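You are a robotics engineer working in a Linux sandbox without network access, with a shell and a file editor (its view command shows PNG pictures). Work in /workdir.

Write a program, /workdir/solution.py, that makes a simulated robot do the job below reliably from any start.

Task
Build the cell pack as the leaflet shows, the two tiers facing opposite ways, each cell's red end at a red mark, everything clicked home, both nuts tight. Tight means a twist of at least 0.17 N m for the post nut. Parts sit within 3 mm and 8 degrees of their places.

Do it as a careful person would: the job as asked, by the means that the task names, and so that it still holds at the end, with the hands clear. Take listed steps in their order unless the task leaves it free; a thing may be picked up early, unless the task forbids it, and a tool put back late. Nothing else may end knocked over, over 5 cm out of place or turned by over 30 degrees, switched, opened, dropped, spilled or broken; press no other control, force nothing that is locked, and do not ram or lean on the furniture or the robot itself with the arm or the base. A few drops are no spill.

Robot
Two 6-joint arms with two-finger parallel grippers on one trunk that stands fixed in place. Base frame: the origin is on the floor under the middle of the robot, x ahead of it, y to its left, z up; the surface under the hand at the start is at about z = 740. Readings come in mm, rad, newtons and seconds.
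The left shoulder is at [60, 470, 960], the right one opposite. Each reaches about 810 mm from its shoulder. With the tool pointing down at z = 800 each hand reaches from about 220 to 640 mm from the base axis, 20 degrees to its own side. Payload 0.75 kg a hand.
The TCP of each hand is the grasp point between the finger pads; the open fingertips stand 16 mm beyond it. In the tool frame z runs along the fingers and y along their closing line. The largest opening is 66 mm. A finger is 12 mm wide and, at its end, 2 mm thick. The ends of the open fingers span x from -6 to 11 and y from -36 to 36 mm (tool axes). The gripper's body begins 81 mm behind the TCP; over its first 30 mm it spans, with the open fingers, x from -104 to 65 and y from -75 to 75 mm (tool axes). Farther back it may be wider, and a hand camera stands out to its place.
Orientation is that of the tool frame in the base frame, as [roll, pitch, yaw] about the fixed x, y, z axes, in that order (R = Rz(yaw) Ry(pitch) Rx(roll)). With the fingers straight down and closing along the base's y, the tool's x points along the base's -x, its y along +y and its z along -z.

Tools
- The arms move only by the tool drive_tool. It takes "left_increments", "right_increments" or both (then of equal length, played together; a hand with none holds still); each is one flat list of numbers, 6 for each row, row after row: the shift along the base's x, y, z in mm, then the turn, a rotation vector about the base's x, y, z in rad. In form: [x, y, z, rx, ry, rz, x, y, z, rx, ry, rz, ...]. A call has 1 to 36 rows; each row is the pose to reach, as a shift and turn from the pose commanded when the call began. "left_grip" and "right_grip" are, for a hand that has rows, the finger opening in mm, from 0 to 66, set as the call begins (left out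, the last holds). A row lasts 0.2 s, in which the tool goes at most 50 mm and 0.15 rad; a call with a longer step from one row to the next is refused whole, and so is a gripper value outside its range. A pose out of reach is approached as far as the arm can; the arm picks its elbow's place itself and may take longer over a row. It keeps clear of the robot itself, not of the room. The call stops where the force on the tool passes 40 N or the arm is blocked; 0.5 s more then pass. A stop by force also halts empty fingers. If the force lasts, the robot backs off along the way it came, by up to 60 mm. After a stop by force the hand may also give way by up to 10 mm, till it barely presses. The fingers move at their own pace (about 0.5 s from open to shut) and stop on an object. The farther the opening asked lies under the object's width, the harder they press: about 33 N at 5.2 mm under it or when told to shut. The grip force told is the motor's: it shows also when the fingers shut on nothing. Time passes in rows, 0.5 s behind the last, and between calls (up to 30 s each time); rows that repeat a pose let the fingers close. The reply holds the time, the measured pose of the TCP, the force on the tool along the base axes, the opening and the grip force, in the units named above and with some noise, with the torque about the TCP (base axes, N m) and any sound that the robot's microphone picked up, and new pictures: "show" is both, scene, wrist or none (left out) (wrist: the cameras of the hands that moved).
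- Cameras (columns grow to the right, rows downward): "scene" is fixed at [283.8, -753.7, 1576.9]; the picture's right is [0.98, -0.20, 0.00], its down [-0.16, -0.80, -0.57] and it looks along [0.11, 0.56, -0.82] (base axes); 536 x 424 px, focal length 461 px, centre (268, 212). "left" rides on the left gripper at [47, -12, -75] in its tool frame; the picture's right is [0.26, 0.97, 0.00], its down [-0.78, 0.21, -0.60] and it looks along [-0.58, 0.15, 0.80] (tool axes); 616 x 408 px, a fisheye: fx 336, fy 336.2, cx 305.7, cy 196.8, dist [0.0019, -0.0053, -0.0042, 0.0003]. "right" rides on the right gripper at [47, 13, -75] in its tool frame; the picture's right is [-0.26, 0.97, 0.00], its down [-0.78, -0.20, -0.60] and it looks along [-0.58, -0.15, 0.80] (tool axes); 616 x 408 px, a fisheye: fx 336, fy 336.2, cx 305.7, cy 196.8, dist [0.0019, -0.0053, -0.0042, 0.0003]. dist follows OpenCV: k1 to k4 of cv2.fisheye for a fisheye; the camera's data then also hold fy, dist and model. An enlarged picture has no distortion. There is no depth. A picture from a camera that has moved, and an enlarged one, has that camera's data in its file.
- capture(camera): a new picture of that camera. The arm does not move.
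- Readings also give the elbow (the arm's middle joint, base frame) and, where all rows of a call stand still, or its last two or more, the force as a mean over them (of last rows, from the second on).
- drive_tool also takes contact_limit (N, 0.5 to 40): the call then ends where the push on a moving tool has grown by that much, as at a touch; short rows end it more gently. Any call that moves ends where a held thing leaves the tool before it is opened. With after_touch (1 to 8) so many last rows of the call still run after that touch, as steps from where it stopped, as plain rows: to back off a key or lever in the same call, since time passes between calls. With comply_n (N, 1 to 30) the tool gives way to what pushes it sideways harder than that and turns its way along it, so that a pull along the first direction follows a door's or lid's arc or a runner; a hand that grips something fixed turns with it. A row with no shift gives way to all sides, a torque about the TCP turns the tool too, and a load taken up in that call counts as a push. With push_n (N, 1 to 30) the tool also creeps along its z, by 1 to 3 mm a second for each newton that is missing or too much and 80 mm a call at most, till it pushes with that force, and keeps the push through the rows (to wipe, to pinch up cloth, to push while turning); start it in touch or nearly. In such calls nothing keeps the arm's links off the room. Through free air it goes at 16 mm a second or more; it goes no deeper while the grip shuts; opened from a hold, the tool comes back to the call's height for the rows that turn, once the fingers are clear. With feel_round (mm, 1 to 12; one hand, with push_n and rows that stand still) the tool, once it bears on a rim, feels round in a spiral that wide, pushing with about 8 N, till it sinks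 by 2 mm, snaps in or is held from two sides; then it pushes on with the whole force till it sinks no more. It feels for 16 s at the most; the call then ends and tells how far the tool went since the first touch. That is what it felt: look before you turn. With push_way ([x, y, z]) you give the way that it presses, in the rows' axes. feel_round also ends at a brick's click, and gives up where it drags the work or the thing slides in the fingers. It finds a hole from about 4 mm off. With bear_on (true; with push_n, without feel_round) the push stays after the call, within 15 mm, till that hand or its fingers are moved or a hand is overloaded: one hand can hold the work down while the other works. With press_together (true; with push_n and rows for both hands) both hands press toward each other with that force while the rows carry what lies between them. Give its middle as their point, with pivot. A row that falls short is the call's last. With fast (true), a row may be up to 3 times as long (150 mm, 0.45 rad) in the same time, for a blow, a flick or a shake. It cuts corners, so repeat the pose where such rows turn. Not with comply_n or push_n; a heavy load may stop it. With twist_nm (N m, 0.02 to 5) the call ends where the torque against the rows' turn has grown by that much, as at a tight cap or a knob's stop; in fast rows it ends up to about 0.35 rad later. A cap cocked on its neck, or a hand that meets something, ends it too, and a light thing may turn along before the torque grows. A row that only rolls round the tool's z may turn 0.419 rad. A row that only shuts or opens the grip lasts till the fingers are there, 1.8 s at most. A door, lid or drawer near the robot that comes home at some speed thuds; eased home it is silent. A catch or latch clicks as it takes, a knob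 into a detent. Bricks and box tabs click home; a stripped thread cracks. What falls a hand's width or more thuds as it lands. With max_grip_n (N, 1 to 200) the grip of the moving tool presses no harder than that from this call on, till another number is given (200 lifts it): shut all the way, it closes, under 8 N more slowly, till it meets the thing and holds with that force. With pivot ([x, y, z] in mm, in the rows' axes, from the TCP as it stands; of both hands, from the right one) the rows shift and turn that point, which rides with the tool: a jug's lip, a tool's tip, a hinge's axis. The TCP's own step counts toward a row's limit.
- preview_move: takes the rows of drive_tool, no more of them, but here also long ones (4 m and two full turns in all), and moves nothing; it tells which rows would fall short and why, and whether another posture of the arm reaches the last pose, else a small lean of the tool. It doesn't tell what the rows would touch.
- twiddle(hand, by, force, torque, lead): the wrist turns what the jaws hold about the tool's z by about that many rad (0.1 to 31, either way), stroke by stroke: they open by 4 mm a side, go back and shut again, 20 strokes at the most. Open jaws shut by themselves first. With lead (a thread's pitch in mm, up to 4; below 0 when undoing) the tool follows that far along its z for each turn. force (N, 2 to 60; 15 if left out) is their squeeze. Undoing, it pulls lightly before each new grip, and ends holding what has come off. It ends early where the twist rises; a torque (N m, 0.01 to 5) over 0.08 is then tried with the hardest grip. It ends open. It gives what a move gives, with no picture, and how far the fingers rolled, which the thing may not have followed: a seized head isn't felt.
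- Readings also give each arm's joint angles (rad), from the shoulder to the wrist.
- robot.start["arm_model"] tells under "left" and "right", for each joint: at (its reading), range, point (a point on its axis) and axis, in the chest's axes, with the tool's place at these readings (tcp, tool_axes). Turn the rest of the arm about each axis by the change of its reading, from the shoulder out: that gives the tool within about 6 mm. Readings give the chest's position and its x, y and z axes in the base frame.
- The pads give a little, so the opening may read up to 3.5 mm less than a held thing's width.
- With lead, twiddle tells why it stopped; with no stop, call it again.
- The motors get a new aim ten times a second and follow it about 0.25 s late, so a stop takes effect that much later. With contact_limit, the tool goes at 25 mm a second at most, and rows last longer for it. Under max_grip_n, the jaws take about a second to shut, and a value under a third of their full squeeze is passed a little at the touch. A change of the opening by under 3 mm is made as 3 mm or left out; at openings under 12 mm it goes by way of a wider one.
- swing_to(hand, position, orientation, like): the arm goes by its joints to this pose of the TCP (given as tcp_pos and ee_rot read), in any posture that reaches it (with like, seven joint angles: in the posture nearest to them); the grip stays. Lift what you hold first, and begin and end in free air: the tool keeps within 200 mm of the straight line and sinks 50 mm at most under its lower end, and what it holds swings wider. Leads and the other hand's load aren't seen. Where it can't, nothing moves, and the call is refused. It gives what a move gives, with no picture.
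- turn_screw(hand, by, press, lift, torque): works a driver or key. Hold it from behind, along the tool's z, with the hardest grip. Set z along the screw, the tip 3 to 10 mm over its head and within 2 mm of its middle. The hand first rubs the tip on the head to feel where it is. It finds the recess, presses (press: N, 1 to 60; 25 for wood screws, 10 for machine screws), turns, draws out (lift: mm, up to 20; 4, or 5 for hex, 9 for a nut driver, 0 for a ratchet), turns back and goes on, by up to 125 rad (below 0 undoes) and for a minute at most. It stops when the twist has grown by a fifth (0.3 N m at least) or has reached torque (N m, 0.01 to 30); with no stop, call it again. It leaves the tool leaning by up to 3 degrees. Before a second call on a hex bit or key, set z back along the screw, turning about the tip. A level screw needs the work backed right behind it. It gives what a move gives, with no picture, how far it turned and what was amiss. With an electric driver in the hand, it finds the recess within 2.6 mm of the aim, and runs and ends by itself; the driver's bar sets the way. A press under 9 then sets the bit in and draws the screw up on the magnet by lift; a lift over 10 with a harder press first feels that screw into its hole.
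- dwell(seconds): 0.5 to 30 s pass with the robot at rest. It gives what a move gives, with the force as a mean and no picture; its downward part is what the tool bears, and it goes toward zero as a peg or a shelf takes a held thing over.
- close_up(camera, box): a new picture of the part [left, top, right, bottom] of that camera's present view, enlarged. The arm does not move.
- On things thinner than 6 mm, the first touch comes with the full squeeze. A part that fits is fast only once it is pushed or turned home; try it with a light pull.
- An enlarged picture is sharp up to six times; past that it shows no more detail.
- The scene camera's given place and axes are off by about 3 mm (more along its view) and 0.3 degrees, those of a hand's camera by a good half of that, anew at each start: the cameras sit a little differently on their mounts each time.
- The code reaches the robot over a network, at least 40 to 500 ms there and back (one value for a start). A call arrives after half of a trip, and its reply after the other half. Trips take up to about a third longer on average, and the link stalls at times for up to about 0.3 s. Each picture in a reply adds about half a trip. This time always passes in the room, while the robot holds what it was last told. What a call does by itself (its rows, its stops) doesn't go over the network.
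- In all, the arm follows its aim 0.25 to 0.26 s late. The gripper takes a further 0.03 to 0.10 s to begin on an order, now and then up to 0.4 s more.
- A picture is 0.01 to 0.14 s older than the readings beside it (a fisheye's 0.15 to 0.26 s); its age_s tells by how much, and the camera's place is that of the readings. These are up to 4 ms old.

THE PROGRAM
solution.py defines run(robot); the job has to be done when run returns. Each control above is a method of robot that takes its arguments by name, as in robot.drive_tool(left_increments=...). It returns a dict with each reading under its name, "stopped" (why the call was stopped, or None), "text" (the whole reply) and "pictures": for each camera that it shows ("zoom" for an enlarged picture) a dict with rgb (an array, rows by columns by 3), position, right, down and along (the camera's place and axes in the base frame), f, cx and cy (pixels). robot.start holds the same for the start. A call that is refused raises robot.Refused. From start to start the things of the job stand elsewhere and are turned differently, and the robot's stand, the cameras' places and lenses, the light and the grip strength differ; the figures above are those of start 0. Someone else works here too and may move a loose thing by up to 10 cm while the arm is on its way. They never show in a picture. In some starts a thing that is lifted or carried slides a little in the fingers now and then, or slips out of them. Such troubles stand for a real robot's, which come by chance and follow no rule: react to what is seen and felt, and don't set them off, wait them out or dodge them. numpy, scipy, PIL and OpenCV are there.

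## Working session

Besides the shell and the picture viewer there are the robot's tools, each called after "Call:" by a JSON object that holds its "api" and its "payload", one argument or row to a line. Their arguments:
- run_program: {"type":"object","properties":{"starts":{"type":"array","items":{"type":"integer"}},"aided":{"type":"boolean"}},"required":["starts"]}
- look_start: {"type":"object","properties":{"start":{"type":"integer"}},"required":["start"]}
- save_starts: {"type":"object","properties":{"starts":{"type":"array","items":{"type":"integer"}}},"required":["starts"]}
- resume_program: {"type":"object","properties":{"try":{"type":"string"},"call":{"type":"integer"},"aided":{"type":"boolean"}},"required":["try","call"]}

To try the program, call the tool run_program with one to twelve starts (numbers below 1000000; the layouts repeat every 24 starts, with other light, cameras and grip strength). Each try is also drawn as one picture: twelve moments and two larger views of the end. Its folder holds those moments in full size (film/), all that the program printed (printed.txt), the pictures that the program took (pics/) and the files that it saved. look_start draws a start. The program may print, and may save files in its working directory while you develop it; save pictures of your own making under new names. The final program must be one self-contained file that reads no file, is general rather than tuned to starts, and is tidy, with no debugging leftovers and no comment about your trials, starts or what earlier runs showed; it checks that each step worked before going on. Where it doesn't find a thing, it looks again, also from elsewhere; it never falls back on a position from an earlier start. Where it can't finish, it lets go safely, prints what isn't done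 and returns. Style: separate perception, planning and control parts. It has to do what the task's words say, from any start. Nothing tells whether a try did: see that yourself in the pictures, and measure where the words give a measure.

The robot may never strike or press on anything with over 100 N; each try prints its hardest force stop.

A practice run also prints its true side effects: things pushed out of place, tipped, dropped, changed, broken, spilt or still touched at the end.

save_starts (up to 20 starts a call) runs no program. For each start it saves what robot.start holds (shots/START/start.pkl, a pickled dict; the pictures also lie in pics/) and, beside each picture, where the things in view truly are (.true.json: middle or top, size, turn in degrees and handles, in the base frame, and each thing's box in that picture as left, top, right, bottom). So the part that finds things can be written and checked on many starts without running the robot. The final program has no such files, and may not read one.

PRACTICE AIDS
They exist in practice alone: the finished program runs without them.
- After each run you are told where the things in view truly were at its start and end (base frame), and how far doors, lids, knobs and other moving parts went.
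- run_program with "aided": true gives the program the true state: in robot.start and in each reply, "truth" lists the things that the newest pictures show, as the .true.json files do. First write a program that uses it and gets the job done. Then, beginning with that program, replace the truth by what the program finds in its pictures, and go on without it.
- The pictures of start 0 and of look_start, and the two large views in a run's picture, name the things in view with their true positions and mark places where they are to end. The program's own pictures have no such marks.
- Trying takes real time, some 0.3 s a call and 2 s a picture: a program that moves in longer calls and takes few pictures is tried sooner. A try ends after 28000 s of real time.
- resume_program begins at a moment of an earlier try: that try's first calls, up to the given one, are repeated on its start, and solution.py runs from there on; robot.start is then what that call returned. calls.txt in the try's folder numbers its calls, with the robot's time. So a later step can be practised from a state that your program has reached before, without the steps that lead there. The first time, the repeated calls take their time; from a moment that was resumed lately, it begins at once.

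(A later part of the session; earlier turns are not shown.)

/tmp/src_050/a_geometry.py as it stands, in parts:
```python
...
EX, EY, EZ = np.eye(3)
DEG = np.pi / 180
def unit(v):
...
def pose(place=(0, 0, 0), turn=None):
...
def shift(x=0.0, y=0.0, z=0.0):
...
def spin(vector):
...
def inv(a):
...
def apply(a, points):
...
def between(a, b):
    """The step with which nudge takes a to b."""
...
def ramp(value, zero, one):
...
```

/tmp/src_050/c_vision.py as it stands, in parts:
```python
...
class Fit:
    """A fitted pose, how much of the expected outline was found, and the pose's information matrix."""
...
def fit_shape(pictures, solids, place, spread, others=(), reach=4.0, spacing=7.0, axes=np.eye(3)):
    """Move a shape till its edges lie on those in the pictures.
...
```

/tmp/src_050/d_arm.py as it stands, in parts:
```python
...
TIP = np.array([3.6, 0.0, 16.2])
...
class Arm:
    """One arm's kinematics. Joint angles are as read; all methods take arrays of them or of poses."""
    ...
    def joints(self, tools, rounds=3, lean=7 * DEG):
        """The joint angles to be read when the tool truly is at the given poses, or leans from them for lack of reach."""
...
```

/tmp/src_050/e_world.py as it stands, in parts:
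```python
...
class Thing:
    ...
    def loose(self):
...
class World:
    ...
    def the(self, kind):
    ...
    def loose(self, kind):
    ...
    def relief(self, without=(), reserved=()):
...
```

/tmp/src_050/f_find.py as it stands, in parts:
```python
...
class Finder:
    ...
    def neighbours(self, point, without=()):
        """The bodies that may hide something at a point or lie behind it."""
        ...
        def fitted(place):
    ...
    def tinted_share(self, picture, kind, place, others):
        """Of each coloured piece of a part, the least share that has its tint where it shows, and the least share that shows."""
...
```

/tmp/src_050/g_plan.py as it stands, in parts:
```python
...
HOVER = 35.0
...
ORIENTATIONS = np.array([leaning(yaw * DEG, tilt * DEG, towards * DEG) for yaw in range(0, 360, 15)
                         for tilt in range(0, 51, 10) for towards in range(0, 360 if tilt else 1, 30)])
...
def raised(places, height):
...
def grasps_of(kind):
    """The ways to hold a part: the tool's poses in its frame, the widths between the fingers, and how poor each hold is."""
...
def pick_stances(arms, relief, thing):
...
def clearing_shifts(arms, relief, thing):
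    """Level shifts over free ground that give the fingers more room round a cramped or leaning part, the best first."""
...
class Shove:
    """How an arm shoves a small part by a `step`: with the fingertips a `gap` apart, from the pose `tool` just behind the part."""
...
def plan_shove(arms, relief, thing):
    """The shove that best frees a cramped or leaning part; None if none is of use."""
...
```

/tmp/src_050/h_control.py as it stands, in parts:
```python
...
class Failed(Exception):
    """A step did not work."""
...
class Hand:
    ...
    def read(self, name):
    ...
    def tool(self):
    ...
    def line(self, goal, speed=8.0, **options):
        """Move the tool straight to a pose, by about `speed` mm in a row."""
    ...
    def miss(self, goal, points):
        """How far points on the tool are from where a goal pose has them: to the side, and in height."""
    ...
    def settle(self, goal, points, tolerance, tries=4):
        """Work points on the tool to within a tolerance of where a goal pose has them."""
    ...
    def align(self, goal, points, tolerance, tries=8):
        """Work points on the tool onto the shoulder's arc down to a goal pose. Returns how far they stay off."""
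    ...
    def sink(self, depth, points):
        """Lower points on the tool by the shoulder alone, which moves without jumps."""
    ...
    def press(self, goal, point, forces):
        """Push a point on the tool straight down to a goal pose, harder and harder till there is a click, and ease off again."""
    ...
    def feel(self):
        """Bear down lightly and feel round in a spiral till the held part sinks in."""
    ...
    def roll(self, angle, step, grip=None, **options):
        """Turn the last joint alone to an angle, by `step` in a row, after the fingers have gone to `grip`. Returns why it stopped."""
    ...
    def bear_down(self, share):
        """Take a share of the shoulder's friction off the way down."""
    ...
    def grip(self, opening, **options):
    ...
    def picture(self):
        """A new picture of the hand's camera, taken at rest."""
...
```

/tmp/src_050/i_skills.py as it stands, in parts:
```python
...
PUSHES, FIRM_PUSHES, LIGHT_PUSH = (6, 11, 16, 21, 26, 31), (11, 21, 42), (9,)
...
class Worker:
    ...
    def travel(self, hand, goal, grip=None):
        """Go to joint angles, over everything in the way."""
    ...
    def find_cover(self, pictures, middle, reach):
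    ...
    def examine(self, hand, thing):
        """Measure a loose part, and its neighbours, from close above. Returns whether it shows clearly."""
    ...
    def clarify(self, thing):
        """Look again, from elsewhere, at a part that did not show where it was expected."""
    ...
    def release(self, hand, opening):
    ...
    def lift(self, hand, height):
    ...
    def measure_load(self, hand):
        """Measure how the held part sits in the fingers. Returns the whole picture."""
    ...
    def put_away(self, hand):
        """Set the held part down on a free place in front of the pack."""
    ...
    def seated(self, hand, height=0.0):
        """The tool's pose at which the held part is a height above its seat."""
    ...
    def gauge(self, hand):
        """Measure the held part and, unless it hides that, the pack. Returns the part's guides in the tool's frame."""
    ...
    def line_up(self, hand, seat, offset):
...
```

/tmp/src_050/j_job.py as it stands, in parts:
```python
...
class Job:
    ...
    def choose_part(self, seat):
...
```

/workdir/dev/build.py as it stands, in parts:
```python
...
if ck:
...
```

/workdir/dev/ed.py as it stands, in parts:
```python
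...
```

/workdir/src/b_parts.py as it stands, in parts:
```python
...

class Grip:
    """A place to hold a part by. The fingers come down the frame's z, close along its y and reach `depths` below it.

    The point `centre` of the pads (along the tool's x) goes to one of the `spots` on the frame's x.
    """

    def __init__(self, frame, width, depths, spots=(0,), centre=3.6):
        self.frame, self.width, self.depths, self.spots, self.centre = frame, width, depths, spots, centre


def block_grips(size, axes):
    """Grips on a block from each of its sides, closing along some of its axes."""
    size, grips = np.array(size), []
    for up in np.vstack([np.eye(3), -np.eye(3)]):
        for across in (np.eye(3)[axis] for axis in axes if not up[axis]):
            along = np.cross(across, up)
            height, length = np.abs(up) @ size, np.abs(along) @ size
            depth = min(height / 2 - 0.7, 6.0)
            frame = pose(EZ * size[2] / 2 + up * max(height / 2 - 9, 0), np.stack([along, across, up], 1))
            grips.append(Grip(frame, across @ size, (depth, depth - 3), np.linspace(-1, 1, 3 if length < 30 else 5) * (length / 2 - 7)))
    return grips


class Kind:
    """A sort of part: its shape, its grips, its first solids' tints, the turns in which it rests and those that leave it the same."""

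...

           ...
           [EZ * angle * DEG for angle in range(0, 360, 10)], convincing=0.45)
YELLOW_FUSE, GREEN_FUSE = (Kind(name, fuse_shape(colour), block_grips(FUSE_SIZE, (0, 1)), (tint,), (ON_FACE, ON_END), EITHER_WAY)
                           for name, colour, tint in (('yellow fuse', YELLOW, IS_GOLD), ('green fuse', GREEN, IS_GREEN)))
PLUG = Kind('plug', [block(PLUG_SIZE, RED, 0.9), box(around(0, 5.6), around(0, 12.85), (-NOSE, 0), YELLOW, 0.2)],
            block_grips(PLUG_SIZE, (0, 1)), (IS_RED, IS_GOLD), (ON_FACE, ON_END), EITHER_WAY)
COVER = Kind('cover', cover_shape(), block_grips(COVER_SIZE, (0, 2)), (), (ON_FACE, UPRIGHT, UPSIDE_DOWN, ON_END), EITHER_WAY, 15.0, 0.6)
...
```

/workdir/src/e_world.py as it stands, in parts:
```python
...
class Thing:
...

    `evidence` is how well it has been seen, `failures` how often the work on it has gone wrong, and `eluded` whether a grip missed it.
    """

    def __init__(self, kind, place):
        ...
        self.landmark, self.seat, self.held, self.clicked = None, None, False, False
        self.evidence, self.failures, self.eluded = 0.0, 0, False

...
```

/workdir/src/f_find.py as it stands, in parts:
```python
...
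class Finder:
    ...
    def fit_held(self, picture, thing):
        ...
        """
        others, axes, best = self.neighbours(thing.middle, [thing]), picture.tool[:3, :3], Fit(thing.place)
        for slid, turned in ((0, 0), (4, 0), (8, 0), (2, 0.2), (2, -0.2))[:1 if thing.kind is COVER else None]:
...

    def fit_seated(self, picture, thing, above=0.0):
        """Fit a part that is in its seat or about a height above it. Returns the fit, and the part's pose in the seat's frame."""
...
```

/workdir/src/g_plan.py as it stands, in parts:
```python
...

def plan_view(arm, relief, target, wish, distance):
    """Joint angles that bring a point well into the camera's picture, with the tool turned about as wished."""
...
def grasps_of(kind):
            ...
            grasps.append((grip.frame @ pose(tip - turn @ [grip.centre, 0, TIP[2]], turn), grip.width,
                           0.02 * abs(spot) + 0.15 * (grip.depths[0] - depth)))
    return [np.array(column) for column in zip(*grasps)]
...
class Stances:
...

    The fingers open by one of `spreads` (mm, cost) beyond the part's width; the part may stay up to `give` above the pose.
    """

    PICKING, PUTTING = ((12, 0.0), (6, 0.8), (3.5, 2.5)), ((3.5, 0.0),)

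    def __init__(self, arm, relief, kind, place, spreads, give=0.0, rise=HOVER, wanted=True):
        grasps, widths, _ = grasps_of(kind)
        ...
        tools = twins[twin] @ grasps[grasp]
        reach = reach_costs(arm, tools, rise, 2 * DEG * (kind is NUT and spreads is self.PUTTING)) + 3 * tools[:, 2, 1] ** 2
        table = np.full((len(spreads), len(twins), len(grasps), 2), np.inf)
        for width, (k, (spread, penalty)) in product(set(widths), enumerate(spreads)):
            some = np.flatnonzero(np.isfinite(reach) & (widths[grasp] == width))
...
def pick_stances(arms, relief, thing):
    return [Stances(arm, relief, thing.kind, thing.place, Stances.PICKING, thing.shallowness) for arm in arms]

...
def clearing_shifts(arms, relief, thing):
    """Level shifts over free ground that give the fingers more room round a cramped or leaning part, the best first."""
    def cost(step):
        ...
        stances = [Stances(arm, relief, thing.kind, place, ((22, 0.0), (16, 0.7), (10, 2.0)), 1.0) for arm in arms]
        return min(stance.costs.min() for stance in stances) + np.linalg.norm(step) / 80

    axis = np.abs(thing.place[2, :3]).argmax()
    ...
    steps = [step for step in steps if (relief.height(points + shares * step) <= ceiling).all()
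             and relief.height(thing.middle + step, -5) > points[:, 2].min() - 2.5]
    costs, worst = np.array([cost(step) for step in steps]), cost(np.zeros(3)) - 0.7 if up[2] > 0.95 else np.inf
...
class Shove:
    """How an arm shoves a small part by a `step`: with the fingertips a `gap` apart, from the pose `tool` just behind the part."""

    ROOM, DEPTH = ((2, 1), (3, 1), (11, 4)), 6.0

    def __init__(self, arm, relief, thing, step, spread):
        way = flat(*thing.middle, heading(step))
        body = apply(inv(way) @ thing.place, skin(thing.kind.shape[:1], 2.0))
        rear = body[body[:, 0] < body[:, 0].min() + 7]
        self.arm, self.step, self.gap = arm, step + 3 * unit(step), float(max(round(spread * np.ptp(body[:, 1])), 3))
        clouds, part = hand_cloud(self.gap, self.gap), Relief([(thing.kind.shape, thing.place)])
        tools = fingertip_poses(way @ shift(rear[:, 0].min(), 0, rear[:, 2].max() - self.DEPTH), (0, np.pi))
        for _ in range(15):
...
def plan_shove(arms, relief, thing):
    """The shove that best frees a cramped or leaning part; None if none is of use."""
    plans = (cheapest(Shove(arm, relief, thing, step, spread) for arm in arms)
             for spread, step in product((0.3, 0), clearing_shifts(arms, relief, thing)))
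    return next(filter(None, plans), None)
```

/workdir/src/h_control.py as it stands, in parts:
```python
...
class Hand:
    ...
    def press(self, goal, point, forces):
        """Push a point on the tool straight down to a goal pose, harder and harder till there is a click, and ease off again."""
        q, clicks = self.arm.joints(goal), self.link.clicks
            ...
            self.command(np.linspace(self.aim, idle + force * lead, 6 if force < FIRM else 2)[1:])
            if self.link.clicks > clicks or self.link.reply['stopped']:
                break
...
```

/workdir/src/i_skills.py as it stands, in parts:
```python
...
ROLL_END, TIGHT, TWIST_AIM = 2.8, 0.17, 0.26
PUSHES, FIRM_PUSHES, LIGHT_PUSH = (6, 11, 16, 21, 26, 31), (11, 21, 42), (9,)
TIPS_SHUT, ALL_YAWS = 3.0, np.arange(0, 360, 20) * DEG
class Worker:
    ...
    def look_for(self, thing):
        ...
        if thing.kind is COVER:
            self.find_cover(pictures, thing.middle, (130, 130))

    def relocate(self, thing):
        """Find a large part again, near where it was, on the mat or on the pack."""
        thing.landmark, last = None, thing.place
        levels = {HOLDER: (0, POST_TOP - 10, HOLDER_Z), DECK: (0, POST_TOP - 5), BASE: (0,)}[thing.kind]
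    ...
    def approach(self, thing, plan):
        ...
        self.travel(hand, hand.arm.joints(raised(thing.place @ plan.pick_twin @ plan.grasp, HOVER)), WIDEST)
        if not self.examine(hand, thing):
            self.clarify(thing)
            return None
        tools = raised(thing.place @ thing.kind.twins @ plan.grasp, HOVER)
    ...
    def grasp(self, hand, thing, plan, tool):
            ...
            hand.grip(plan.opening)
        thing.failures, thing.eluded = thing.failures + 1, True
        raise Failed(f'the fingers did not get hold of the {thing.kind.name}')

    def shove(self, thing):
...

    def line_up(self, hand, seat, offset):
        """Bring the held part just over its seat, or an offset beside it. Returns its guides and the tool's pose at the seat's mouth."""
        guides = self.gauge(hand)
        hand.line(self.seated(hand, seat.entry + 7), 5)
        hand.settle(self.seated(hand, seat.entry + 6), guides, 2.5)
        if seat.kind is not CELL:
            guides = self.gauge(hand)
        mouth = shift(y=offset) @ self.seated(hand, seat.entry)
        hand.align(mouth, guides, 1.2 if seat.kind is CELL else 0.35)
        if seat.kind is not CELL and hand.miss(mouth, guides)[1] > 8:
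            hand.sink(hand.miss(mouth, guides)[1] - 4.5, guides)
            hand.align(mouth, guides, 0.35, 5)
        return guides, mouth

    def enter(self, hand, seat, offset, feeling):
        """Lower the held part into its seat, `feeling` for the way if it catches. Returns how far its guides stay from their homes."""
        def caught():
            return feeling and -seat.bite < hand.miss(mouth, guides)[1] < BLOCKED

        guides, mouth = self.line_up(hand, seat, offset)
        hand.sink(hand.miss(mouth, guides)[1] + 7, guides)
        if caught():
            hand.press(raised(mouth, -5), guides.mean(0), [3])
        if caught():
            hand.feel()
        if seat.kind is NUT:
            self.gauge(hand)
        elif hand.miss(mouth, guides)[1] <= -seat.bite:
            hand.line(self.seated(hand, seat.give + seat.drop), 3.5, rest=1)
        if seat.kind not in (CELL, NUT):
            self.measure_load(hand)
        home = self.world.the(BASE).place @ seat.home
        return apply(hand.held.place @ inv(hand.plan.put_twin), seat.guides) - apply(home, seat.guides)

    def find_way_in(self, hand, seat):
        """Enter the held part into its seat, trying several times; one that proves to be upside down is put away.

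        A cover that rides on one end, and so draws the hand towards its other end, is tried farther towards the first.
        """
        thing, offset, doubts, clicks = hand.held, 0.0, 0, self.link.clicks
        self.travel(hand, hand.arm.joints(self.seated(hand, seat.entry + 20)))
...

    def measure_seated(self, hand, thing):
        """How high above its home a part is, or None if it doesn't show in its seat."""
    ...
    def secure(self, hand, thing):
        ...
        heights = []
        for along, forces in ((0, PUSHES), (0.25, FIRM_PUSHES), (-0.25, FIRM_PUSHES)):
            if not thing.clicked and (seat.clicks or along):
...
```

```bash
cd /workdir; cat > /tmp/e.py <<'E'
exec(open('/workdir/dev/ed.py').read())
cut('f','        others, axes, best = self.neighbours(thing.middle, [thing]), picture.tool','    def fit_seated','''        def fitted(slid, turned):
            about = shift(*apply(picture.tool, TIP))
            fit = Fit(shift(z=-slid) @ about @ spin(axes[:, 1] * turned) @ inv(about) @ thing.place)
            for reach in (4, 1.5):
                fit = fit_shape([picture], kind.shape, fit.place, [2, 1, 1, 0.03, 0.1, 0.03], others, reach, 5, axes)
            return fit

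        kind, others, axes = thing.kind, self.neighbours(thing.middle, [thing]), picture.tool[:3, :3]
        fits = [fitted(0, 0)]
        if fits[0].share < kind.convincing + 0.1 and kind is not COVER:
            fits += [fitted(*slip) for slip in ((4, 0), (8, 0), (2, 0.2), (2, -0.2))]
        return max(fits, key=lambda fit: fit.share * fit.count * (0.2 + self.tinted_share(picture, kind, fit.place, others)[0]))

''')
# press guard
sub('h','''        """Push a point on the tool straight down to a goal pose, harder and harder till there is a click, and ease off again."""''',
'''        """Push a point on the tool down to a goal pose, harder and harder till it clicks or gives way, and ease off again."""''')
sub('h',"if self.link.clicks > clicks or self.link.reply['stopped']:","if self.link.clicks > clicks or self.link.reply['stopped'] or self.miss(goal, [point])[1] < -6:")
# entering
cut('i','    def line_up(','    def measure_seated','''    def line_up(self, hand, seat, offset):
        """Bring the held part just over its seat, or an offset beside it. Returns its guides and the tool's pose at the seat's mouth."""
        guides = self.gauge(hand)
        hand.line(self.seated(hand, seat.entry + 7), 5)
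        hand.settle(self.seated(hand, seat.entry + 6), guides, 2.5)
        if seat.kind is not CELL:
            guides = self.gauge(hand)
        mouth = shift(*offset) @ self.seated(hand, seat.entry)
        hand.align(mouth, guides, 1.2 if seat.kind is CELL else 0.35)
        if seat.kind is not CELL and hand.miss(mouth, guides)[1] > 8:
            hand.sink(hand.miss(mouth, guides)[1] - 4.5, guides)
            hand.align(mouth, guides, 0.35, 5)
        return guides, mouth

    def astray(self, hand, seat):
        """How far the held part's guides are from their homes."""
        return apply(hand.held.place @ inv(hand.plan.put_twin), seat.guides) - apply(self.world.the(BASE).place @ seat.home, seat.guides)

    def enter(self, hand, seat, offset, feeling):
        """Lower the held part into its seat, `feeling` for the way if it catches. Returns how far its guides stay from their homes."""
        def caught():
            return feeling and -seat.bite < hand.miss(mouth, guides)[1] < BLOCKED

        guides, mouth = self.line_up(hand, seat, offset)
        hand.sink(hand.miss(mouth, guides)[1] + 7, guides)
        if caught():
            hand.press(raised(mouth, -5), guides.mean(0), [3])
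        if caught():
            hand.feel()
        if seat.kind is NUT:
            self.gauge(hand)
        elif hand.miss(mouth, guides)[1] <= -seat.bite:
            hand.line(self.seated(hand, seat.give + seat.drop), 3.5, rest=1)
        if seat.kind not in (CELL, NUT):
            self.measure_load(hand)
        return self.astray(hand, seat)

    def press_in(self, hand, seat):
        """Press the held part down in its seat. Returns whether it is still there."""
        clicks = self.link.clicks
        hand.press(self.seated(hand), apply(hand.load @ inv(hand.plan.put_twin), seat.guides.mean(0)), seat.forces)
        if seat.clicks and self.link.clicks == clicks:
            self.measure_load(hand)
        return self.link.clicks > clicks or seat.admits(self.astray(hand, seat))

    def find_way_in(self, hand, seat):
        """Enter the held part into its seat, trying several times; one that proves to be upside down is put away.

        A part that slides off to one side is tried farther towards the other. So is a cover that rides on one end.
        """
        thing, offset, doubts, clicks = hand.held, np.zeros(2), 0, self.link.clicks
        self.travel(hand, hand.arm.joints(self.seated(hand, seat.entry + 20)))
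        for attempt in range(5):
            offsets = self.enter(hand, seat, offset, seat.kind is not NUT or attempt > 1)
            heights, slid, clicked = offsets[:, 2], offsets[:, :2].mean(0), self.link.clicks > clicks
            if seat.overturned(heights) and not clicked:
                doubts += 1
            elif seat.admits(offsets):
                if clicked or not seat.forces or self.press_in(hand, seat):
                    return
            elif seat.kind is COVER:
                drawn = between(self.seated(hand), hand.tool)[1] - offset[1]
                offset[1] += 1.2 * np.clip((heights[1] - heights[0]) / 4 - drawn / 2, -1, 1)
            elif seat.kind is not NUT and np.linalg.norm(slid) > 3:
                offset -= 0.8 * unit(slid)
            self.lift(hand, max(seat.entry + 15 - self.astray(hand, seat)[:, 2].min(), 10))
            if doubts > 1:
                self.put_away(hand)
                thing.place = thing.place @ thing.kind.overturned
                raise Failed(f'the {thing.kind.name} was upside down')
        raise Failed(f'the {seat.name} does not go into its place')

    def insert(self, hand):
        """Put the held part into its seat and let go of it."""
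        thing, seat, clicks = hand.held, hand.plan.seat, self.link.clicks
        self.find_way_in(hand, seat)
        thing.clicked = self.link.clicks > clicks
        if seat.kind is NUT:
            hand.bear_down(1.0)
            hand.roll(hand.aim[5] + 0.8, 0.2)
        self.release(hand, hand.plan.width + (3.5 if seat.kind is CELL else 12))
        thing.seat, thing.place = seat, self.world.the(BASE).place @ seat.home
        if seat.kind is not NUT:
            self.lift(hand, 22)

''')
sub('i',"PUSHES, FIRM_PUSHES, LIGHT_PUSH = (6, 11, 16, 21, 26, 31), (11, 21, 42), (9,)","PUSHES, FIRM_PUSH, HARD_PUSH, LIGHT_PUSH = (6, 11, 16, 21, 26, 31), (11, 42), (11, 50), (9,)")
sub('i',"((0, PUSHES), (0.25, FIRM_PUSHES), (-0.25, FIRM_PUSHES))","((0, PUSHES), (0.25, FIRM_PUSH), (-0.25, HARD_PUSH))")
E
python3 /tmp/e.py; grep -h "press 42\|press 31\|press 26" runs/04[5-7]*/log.txt runs/050*/log.txt | wc -l; for r in runs/047* runs/050*; do awk -v r=${r:5} '/checkpoint/{if(n)print r,$0,n;n=0} /press 42/{n++}' $r/log.txt; done | awk '{$2="";$3="";$4="";$5="";print}'; grep -h "STOPPED.*limit" runs/047*/log.txt runs/050*/log.txt | grep -o "at [0-9]* N" | sort | uniq -c
```

```text
18
050_start78     green fuse 4
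     15 at 40 N
      4 at 49 N
```

```bash
cd /workdir; cat > /tmp/e.py <<'E'
exec(open('/workdir/dev/ed.py').read())
sub('e','''    `evidence` is how well it has been seen, `failures` how often the work on it has gone wrong, and `eluded` whether a grip missed it.
''','''    `evidence` is how well it has been seen, `failures` how often the work on it has gone wrong, and `eluded` whether a grip missed it.
    `setbacks` are the tool's poses from which it could not be seen or had.
''')
sub('e',"self.evidence, self.failures, self.eluded = 0.0, 0, False","self.evidence, self.failures, self.eluded, self.setbacks = 0.0, 0, False, []")
sub('g','''def plan_view(arm''','''def angles_to(turn, others):
    """The angles between an orientation and others."""
    return np.arccos(np.clip((np.einsum('nij,ij->n', others[:, :3, :3], turn[:3, :3]) - 1) / 2, -1, 1))


def plan_view(arm''')
sub('g','''    unlike = np.arccos(np.clip((np.einsum('nij,ij->n', ORIENTATIONS, wish) - 1) / 2, -1, 1)) \\
        + 2 * np.arccos(np.clip(ORIENTATIONS[:, :, 2] @ wish[:, 2], -1, 1))''','''    unlike = angles_to(wish, ORIENTATIONS) + 2 * np.arccos(np.clip(ORIENTATIONS[:, :, 2] @ wish[:, 2], -1, 1))''')
sub('g','''the part may stay up to `give` above the pose.
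''','''the part may stay up to `give` above the pose.
    Turns of the tool that are like one of the `shunned` poses cost more.
''')
sub('g',"give=0.0, rise=HOVER, wanted=True):","give=0.0, rise=HOVER, wanted=True, shunned=()):")
sub('g','''+ 3 * tools[:, 2, 1] ** 2
''','''+ 3 * tools[:, 2, 1] ** 2
        reach += sum(2 * ramp(angles_to(tool, tools), 25 * DEG, 10 * DEG) for tool in shunned)
''')
sub('g',"Stances.PICKING, thing.shallowness) for arm in arms]","Stances.PICKING, thing.shallowness, shunned=thing.setbacks) for arm in arms]")
sub('i','''        if not self.examine(hand, thing):
            self.clarify(thing)''','''        if not self.examine(hand, thing):
            thing.setbacks.append(hand.tool)
            self.clarify(thing)''')
sub('i','''        thing.failures, thing.eluded = thing.failures + 1, True
''','''        thing.failures, thing.eluded = thing.failures + 1, True
        thing.setbacks.append(tool)
''')
sub('i','''            self.find_cover(pictures, thing.middle, (130, 130))
''','''            self.find_cover(pictures, thing.middle, (130, 130))
        for found in self.world.loose(thing.kind):
            if np.linalg.norm(found.middle - thing.middle) < 8:
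                found.failures, found.setbacks = thing.failures, thing.setbacks
''')
E
python3 /tmp/e.py; cat > dev/shv2.py <<'E'
exec(open('/workdir/dev/wp.py').read().split('if __name__')[0])
def go(run,w,arms,t):
    t0=time.time();r=w.relief([t]);s=clearing_shifts(arms,r,t);t1=time.time();p=plan_shove(arms,r,t)
    print(run,desc(t),'grip',[round(x.costs.min(),1) for x in pick_stances(arms,r,t)],len(s),'%.1fs %.1fs'%(t1-t0,time.time()-t1),[tuple(x[:2].round().tolist()) for x in s[:6]] if not p else '',p and (p.arm.side,p.step.round(),p.gap,'%.1f'%p.cost,apply(p.tool,TIP).round(1),'tilt%.0f'%(np.arccos(-p.tool[2,2])/DEG)))
def cases():
    import os
    if not os.path.exists('/tmp/shcases.pkl'):
        out=[]
        for run,n,k in (('050_start85',1076,GREEN_FUSE),('050_start78',1619,PLUG),('047_start53',1026,GREEN_FUSE),('047_start53',982,YELLOW_FUSE),('047_start48',1190,COVER)):
            A,pics,_=loadrun(run,False);p=[p for p in pics if p.number>=n and any(t[0]==k.name and not t[2] for t in p.world)][0];out.append((run,p.world,k.name,[(a.side,a.given_mount,a.errors) for a in A.values()]))
        pickle.dump(out,open('/tmp/shcases.pkl','wb'))
    for run,W,k,A in pickle.load(open('/tmp/shcases.pkl','rb')):
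        arms=[]
        for s,g,e in A: arms.append(Arm(s,g));arms[-1].errors=e
        w=mkworld(W);yield run,w,arms,w.loose(KINDS[k])[0]
if __name__=='__main__':
    for c in cases():
        for f in (0,2,4): c[3].failures=f;go(*c)
E
python3 dev/shv2.py; sed -n '/^def hand_cloud/,/^class\|^def [a-gi-z]/p' src/d_arm.py; grep -n "^TIP\|def finger_shape" -A14 src/d_arm.py | head -60
```

```text
050_start85 gree(386 -111 754 y-30 e0) grip [np.float64(inf), np.float64(inf)] 4 0.5s 1.1s [(-10.0, 10.0), (-11.0, -19.0), (-10.0, -10.0), (-7.0, -12.0)] None
050_start85 gree(386 -111 754 y-30 e0) grip [np.float64(inf), np.float64(inf)] 4 0.4s 0.9s [(-10.0, 10.0), (-11.0, -19.0), (-10.0, -10.0), (-7.0, -12.0)] None
050_start85 gree(386 -111 754 y-30 e0) grip [np.float64(inf), np.float64(inf)] 4 0.4s 0.9s [(-10.0, 10.0), (-11.0, -19.0), (-10.0, -10.0), (-7.0, -12.0)] None
050_start78 plug(398 -31 759 y-117 e0) grip [np.float64(inf), np.float64(inf)] 15 3.6s 5.3s [(-26.0, -97.0), (-26.0, 97.0), (-28.0, -16.0), (-28.0, 16.0), (-24.0, 42.0), (-23.0, -23.0)] None
050_start78 plug(398 -31 759 y-117 e0) grip [np.float64(inf), np.float64(inf)] 15 3.4s 5.6s [(-26.0, -97.0), (-26.0, 97.0), (-28.0, -16.0), (-28.0, 16.0), (-24.0, 42.0), (-23.0, -23.0)] None
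050_start78 plug(398 -31 759 y-117 e0) grip [np.float64(inf), np.float64(inf)] 15 3.5s 5.0s [(-26.0, -97.0), (-26.0, 97.0), (-28.0, -16.0), (-28.0, 16.0), (-24.0, 42.0), (-23.0, -23.0)] None
047_start53 gree(351 -38 762 y-161 e0) grip [np.float64(inf), np.float64(inf)] 15 2.3s 2.2s  ('right', array([-13.,  49.,   0.]), 8.0, '0.0', array([358.6, -66.7, 768.7]), 'tilt0')
047_start53 gree(351 -38 762 y-161 e0) grip [np.float64(inf), np.float64(inf)] 15 2.3s 2.4s  ('right', array([-13.,  49.,   0.]), 8.0, '0.0', array([358.6, -66.7, 768.7]), 'tilt0')
047_start53 gree(351 -38 762 y-161 e0) grip [np.float64(inf), np.float64(inf)] 15 2.3s 2.5s  ('right', array([-13.,  49.,   0.]), 8.0, '0.0', array([358.6, -66.7, 768.7]), 'tilt0')
047_start53 yell(302 6 745 y-16 e0) grip [np.float64(1.1), np.float64(0.9)] 37 4.3s 5.3s  ('left', array([-12.,  22.,   0.]), 10.0, '1.2', array([315. , -16.9, 745.6]), 'tilt23')
047_start53 yell(302 6 745 y-16 e0) grip [np.float64(0.9), np.float64(0.9)] 37 4.6s 5.7s  ('left', array([-12.,  22.,   0.]), 10.0, '1.2', array([315. , -16.9, 745.6]), 'tilt23')
047_start53 yell(302 6 745 y-16 e0) grip [np.float64(0.9), np.float64(0.9)] 37 4.4s 4.6s  ('left', array([-12.,  22.,   0.]), 10.0, '1.2', array([315. , -16.9, 745.6]), 'tilt23')
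047_start48 cove(386 -12 761 y-99 e0) grip [np.float64(inf), np.float64(inf)] 1 1.7s 1.6s  ('left', array([ -0., -73.,   0.]), 16.0, '0.2', array([386.1,  37.8, 766.6]), 'tilt15')
047_start48 cove(386 -12 761 y-99 e0) grip [np.float64(inf), np.float64(inf)] 1 1.5s 1.7s  ('left', array([ -0., -73.,   0.]), 16.0, '0.2', array([386.1,  37.8, 766.6]), 'tilt15')
047_start48 cove(386 -12 761 y-99 e0) grip [np.float64(inf), np.float64(inf)] 1 1.6s 1.8s  ('left', array([ -0., -73.,   0.]), 16.0, '0.2', array([386.1,  37.8, 766.6]), 'tilt15')
def hand_cloud(narrow, wide):
    """Points on the fingertips at two openings, on the fingers' shanks, and on the hand's body."""
    tips = skin([Solid(finger_points(side, gap, (0, 18)), FINGER) for side in (-1, 1) for gap in {narrow, wide}], 2.0)
    shanks = skin(finger_shape(wide), 6.0)
    body = [box((-40, 40), (-75, 75), (-81, -130), FINGER), box((25, 66), (-30, 30), (-68, -110), FINGER),
            box((-104, -30), (-35, 35), (-85, -140), FINGER), box((-45, 45), (-45, 45), (-130, -230), FINGER)]
    return tips, shanks[shanks[:, 2] < TIP[2] - 18], skin(body, 20.0)


def turns(axis, angles):
7:TIP = np.array([3.6, 0.0, 16.2])
8-WIDEST = 66.0
9-DOWN = np.diag([-1.0, 1.0, -1.0])
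10-UPPER_ARM, FOREARM, HAND_LENGTH = np.array([59.55, 0.0, 300.0]), 300.0, 199.7
11-JOINT_LOW = np.array([-3.054, -1.815, 0.45, -3.054, 0.2, -3.054])
12-JOINT_HIGH = np.array([3.054, 1.221, 3.106, 3.054, 2.199, 3.054])
13-WRIST_REACH = 599.3
14-
15-# An arm's errors and their usual sizes: joint offsets, sag under gravity, link lengths,
16-# the shift and tilt of its stand, the shift and turn of its camera.
17-OFFSETS, SAG, STRETCH, STAND, MOUNT = slice(0, 6), slice(6, 10), slice(10, 12), slice(12, 17), slice(17, 23)
18-ERROR_SIZES = np.r_[[2 * DEG] * 6, [0.6 * DEG] * 4, 2, 2, 3, 3, 3, [0.5 * DEG] * 2, [1.2] * 3, [0.2 * DEG] * 3]
19-
20-
21-def finger_points(side, gap, depths):
--
34:def finger_shape(gap):
35-    """What the fingers hide from the hand's camera."""
36-    return [Solid(points, FINGER, traced=False) for side in (-1, 1)
37-            for points in (finger_points(side, gap, (0, 56, 85)),
38-                           corners((0, 32), side * (gap / 2 + np.array([5, 28])), (-46, -80)))]
39-
40-
41-@lru_cache(maxsize=None)
42-def hand_cloud(narrow, wide):
43-    """Points on the fingertips at two openings, on the fingers' shanks, and on the hand's body."""
44-    tips = skin([Solid(finger_points(side, gap, (0, 18)), FINGER) for side in (-1, 1) for gap in {narrow, wide}], 2.0)
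45-    shanks = skin(finger_shape(wide), 6.0)
46-    body = [box((-40, 40), (-75, 75), (-81, -130), FINGER), box((25, 66), (-30, 30), (-68, -110), FINGER),
47-            box((-104, -30), (-35, 35), (-85, -140), FINGER), box((-45, 45), (-45, 45), (-130, -230), FINGER)]
48-    return tips, shanks[shanks[:, 2] < TIP[2] - 18], skin(body, 20.0)
```

```bash
cd /workdir; cat > /tmp/e.py <<'E'
exec(open('/workdir/dev/ed.py').read())
cut('b','class Grip:','class Kind:','''class Grip:
    """A place to hold a part by. The fingers come down the frame's z, close along its y and reach `depths` below it.

    The point `centre` of the pads (along the tool's x) goes to one of the `spots` on the frame's x. A poor hold has a `flaw`.
    """

    def __init__(self, frame, width, depths, spots=(0,), centre=3.6, flaw=0.0):
        self.frame, self.width, self.depths, self.spots, self.centre, self.flaw = frame, width, depths, spots, centre, flaw


def block_grips(size, axes=(0, 1, 2), prongs=0.0):
    """Grips on a block from each of its sides, closing along some of its axes; those along z take in the prongs under it."""
    size, grips = np.array(size), []
    for up in np.vstack([np.eye(3), -np.eye(3)]):
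        for across in (np.eye(3)[axis] for axis in axes if not up[axis]):
            along, extra = np.cross(across, up), prongs * across[2]
            height, length = np.abs(up) @ size, np.abs(along) @ size
            depth, spots = min(height / 2 - 0.7, 6.0), np.linspace(-1, 1, 3 if length < 30 else 5) * (length / 2 - 7)
            frame = pose(EZ * (size[2] - extra) / 2 + up * max(height / 2 - 9, 0), np.stack([along, across, up], 1))
            grips.append(Grip(frame, across @ size + extra, (depth, depth - 3), spots, flaw=3.0 * (extra > 0)))
    return grips


''')
sub('b',"block_grips(FUSE_SIZE, (0, 1))","block_grips(FUSE_SIZE, prongs=BLADE)")
sub('b',"block_grips(PLUG_SIZE, (0, 1))","block_grips(PLUG_SIZE, prongs=NOSE)")
sub('g',"0.02 * abs(spot) + 0.15 * (grip.depths[0] - depth)","grip.flaw + 0.02 * abs(spot) + 0.15 * (grip.depths[0] - depth)")
sub('g',"""        return min(stance.costs.min() for stance in stances) + np.linalg.norm(step) / 80
""","""        fall = max(points[:, 2].min() - relief.height(spot, -5), 0)
        return min((stance.costs + grasps_of(thing.kind)[2]).min() for stance in stances) + np.linalg.norm(step) / 80 + fall / 5
""")
sub('g',"and relief.height(thing.middle + step, -5) > points[:, 2].min() - 2.5]","and relief.height(thing.middle + step, -15) > points[:, 2].min() - 13]")
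sub('g','''    """Level shifts over free ground that give the fingers more room round a cramped or leaning part, the best first."""''',
'''    """Shifts over free ground, at most one step down, that give the fingers more room round a cramped or leaning part; the best first."""''')
sub('g','''just behind the part."""

    ROOM, DEPTH = ((2, 1), (3, 1), (11, 4)), 6.0

    def __init__(self, arm, relief, thing, step, spread):''','''just behind the part.

    They span a share `spread` of the part's width, and reach a `depth` below the top of its rear.
    """

    ROOM = (2, 1), (3, 1), (11, 4)

    def __init__(self, arm, relief, thing, step, spread, depth):''')
sub('g',"rear[:, 2].max() - self.DEPTH)","rear[:, 2].max() - depth)")
sub('g','''Shove(arm, relief, thing, step, spread) for arm in arms)
             for spread, step in product((0.3, 0), clearing_shifts(arms, relief, thing)))''','''Shove(arm, relief, thing, step, *manner) for arm in arms)
             for manner, step in product(((0.3, 6), (0, 6), (0, 3)), clearing_shifts(arms, relief, thing)))''')
E
python3 /tmp/e.py; sed -i 's/for f in (0,2,4)/for f in (0,)/' dev/shv2.py; python3 dev/shv2.py; cat > /tmp/t.py <<'E'
__name__='x';exec(open('/workdir/dev/shv2.py').read())
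for run,w,arms,t in list(cases())[:3]:
    j=Job.__new__(Job);j.world,j.arms=w,arms;t0=time.time();_,p=j.choose_part(SEATS[t.kind.name])
    print(run,p and (p.arm.side,p.cost,p.width,p.opening,p.seat,p.goal[:3,3],np.arccos(-(t.place@p.pick_twin@p.grasp)[2,2])/DEG,apply(p.grasp,TIP),p.pick.lifts[p.number]),time.time()-t0)
E
python3 /tmp/t.py
```

```text
050_start85 gree(386 -111 754 y-30 e0) grip [np.float64(1.7), np.float64(1.5)] 16 6.0s 6.6s  ('right', array([-49., -13.,   0.]), 10.0, '0.0', array([ 417.2, -102.3,  752.8]), 'tilt8')
050_start78 plug(398 -31 759 y-117 e0) grip [np.float64(0.4), np.float64(0.1)] 4 11.9s 12.5s [(-26.0, -97.0), (-26.0, 97.0), (-28.0, -16.0), (-28.0, 16.0)] None
047_start53 gree(351 -38 762 y-161 e0) grip [np.float64(0.6), np.float64(0.0)] 42 7.7s 8.0s  ('right', array([-13.,  49.,   0.]), 8.0, '0.0', array([358.6, -66.7, 768.7]), 'tilt0')
047_start53 yell(302 6 745 y-16 e0) grip [np.float64(0.2), np.float64(0.2)] 30 6.9s 7.7s  ('left', array([-12.,  22.,   0.]), 10.0, '1.2', array([315. , -16.9, 745.6]), 'tilt23')
047_start48 cove(386 -12 761 y-99 e0) grip [np.float64(inf), np.float64(inf)] 1 1.6s 1.8s  ('left', array([ -0., -73.,   0.]), 16.0, '0.2', array([386.1,  37.8, 766.6]), 'tilt15')
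050_start85 ('right', np.float64(8.725119374456392), np.float64(32.8), np.float64(38.8), None, array([ 330.  , -184.9 ,  744.45]), np.float64(22.514344937032078), array([-1.84,  7.4 ,  4.9 ]), np.float64(0.30241698026657104)) 2.6969540119171143
050_start78 ('right', np.float64(5.600385669765371), np.float64(28.9), np.float64(40.9), None, array([ 330.  , -114.65,  748.4 ]), np.float64(15.042308258739984), array([-2.05, -4.71,  5.35]), np.float64(0.0)) 2.7058968544006348
047_start53 ('right', np.float64(6.534384450643296), np.float64(32.8), np.float64(44.8), None, array([ 356.45, -127.76,  754.45]), np.float64(17.977378371477368), array([-1.84,  7.4 ,  4.9 ]), np.float64(0.0)) 1.9291322231292725
```

```bash
cd /workdir; python3 dev/build.py && timeout 550 python3 dev/mock.py 2>&1 | tail -5; python3 dev/build.py dev/hooks.py dev/x6.py; python3 -m pyflakes solution.py 2>/dev/null | head
```

```text
Trouble: the fuse deck is not to be seen.
Trouble: the fuse deck is not to be seen.
Trouble: the fuse deck is not to be seen.
Not done: lower cell 6, lower cell 5, lower cell 1, lower cell 2, lower cell 3, lower cell 4, upper holder, upper cell 6, upper cell 5, upper cell 1, upper cell 2, upper cell 3, upper cell 4, fuse deck, left nut, right nut, yellow fuse, green fuse, cover, plug
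mock ok 53 95.30000000000001
```

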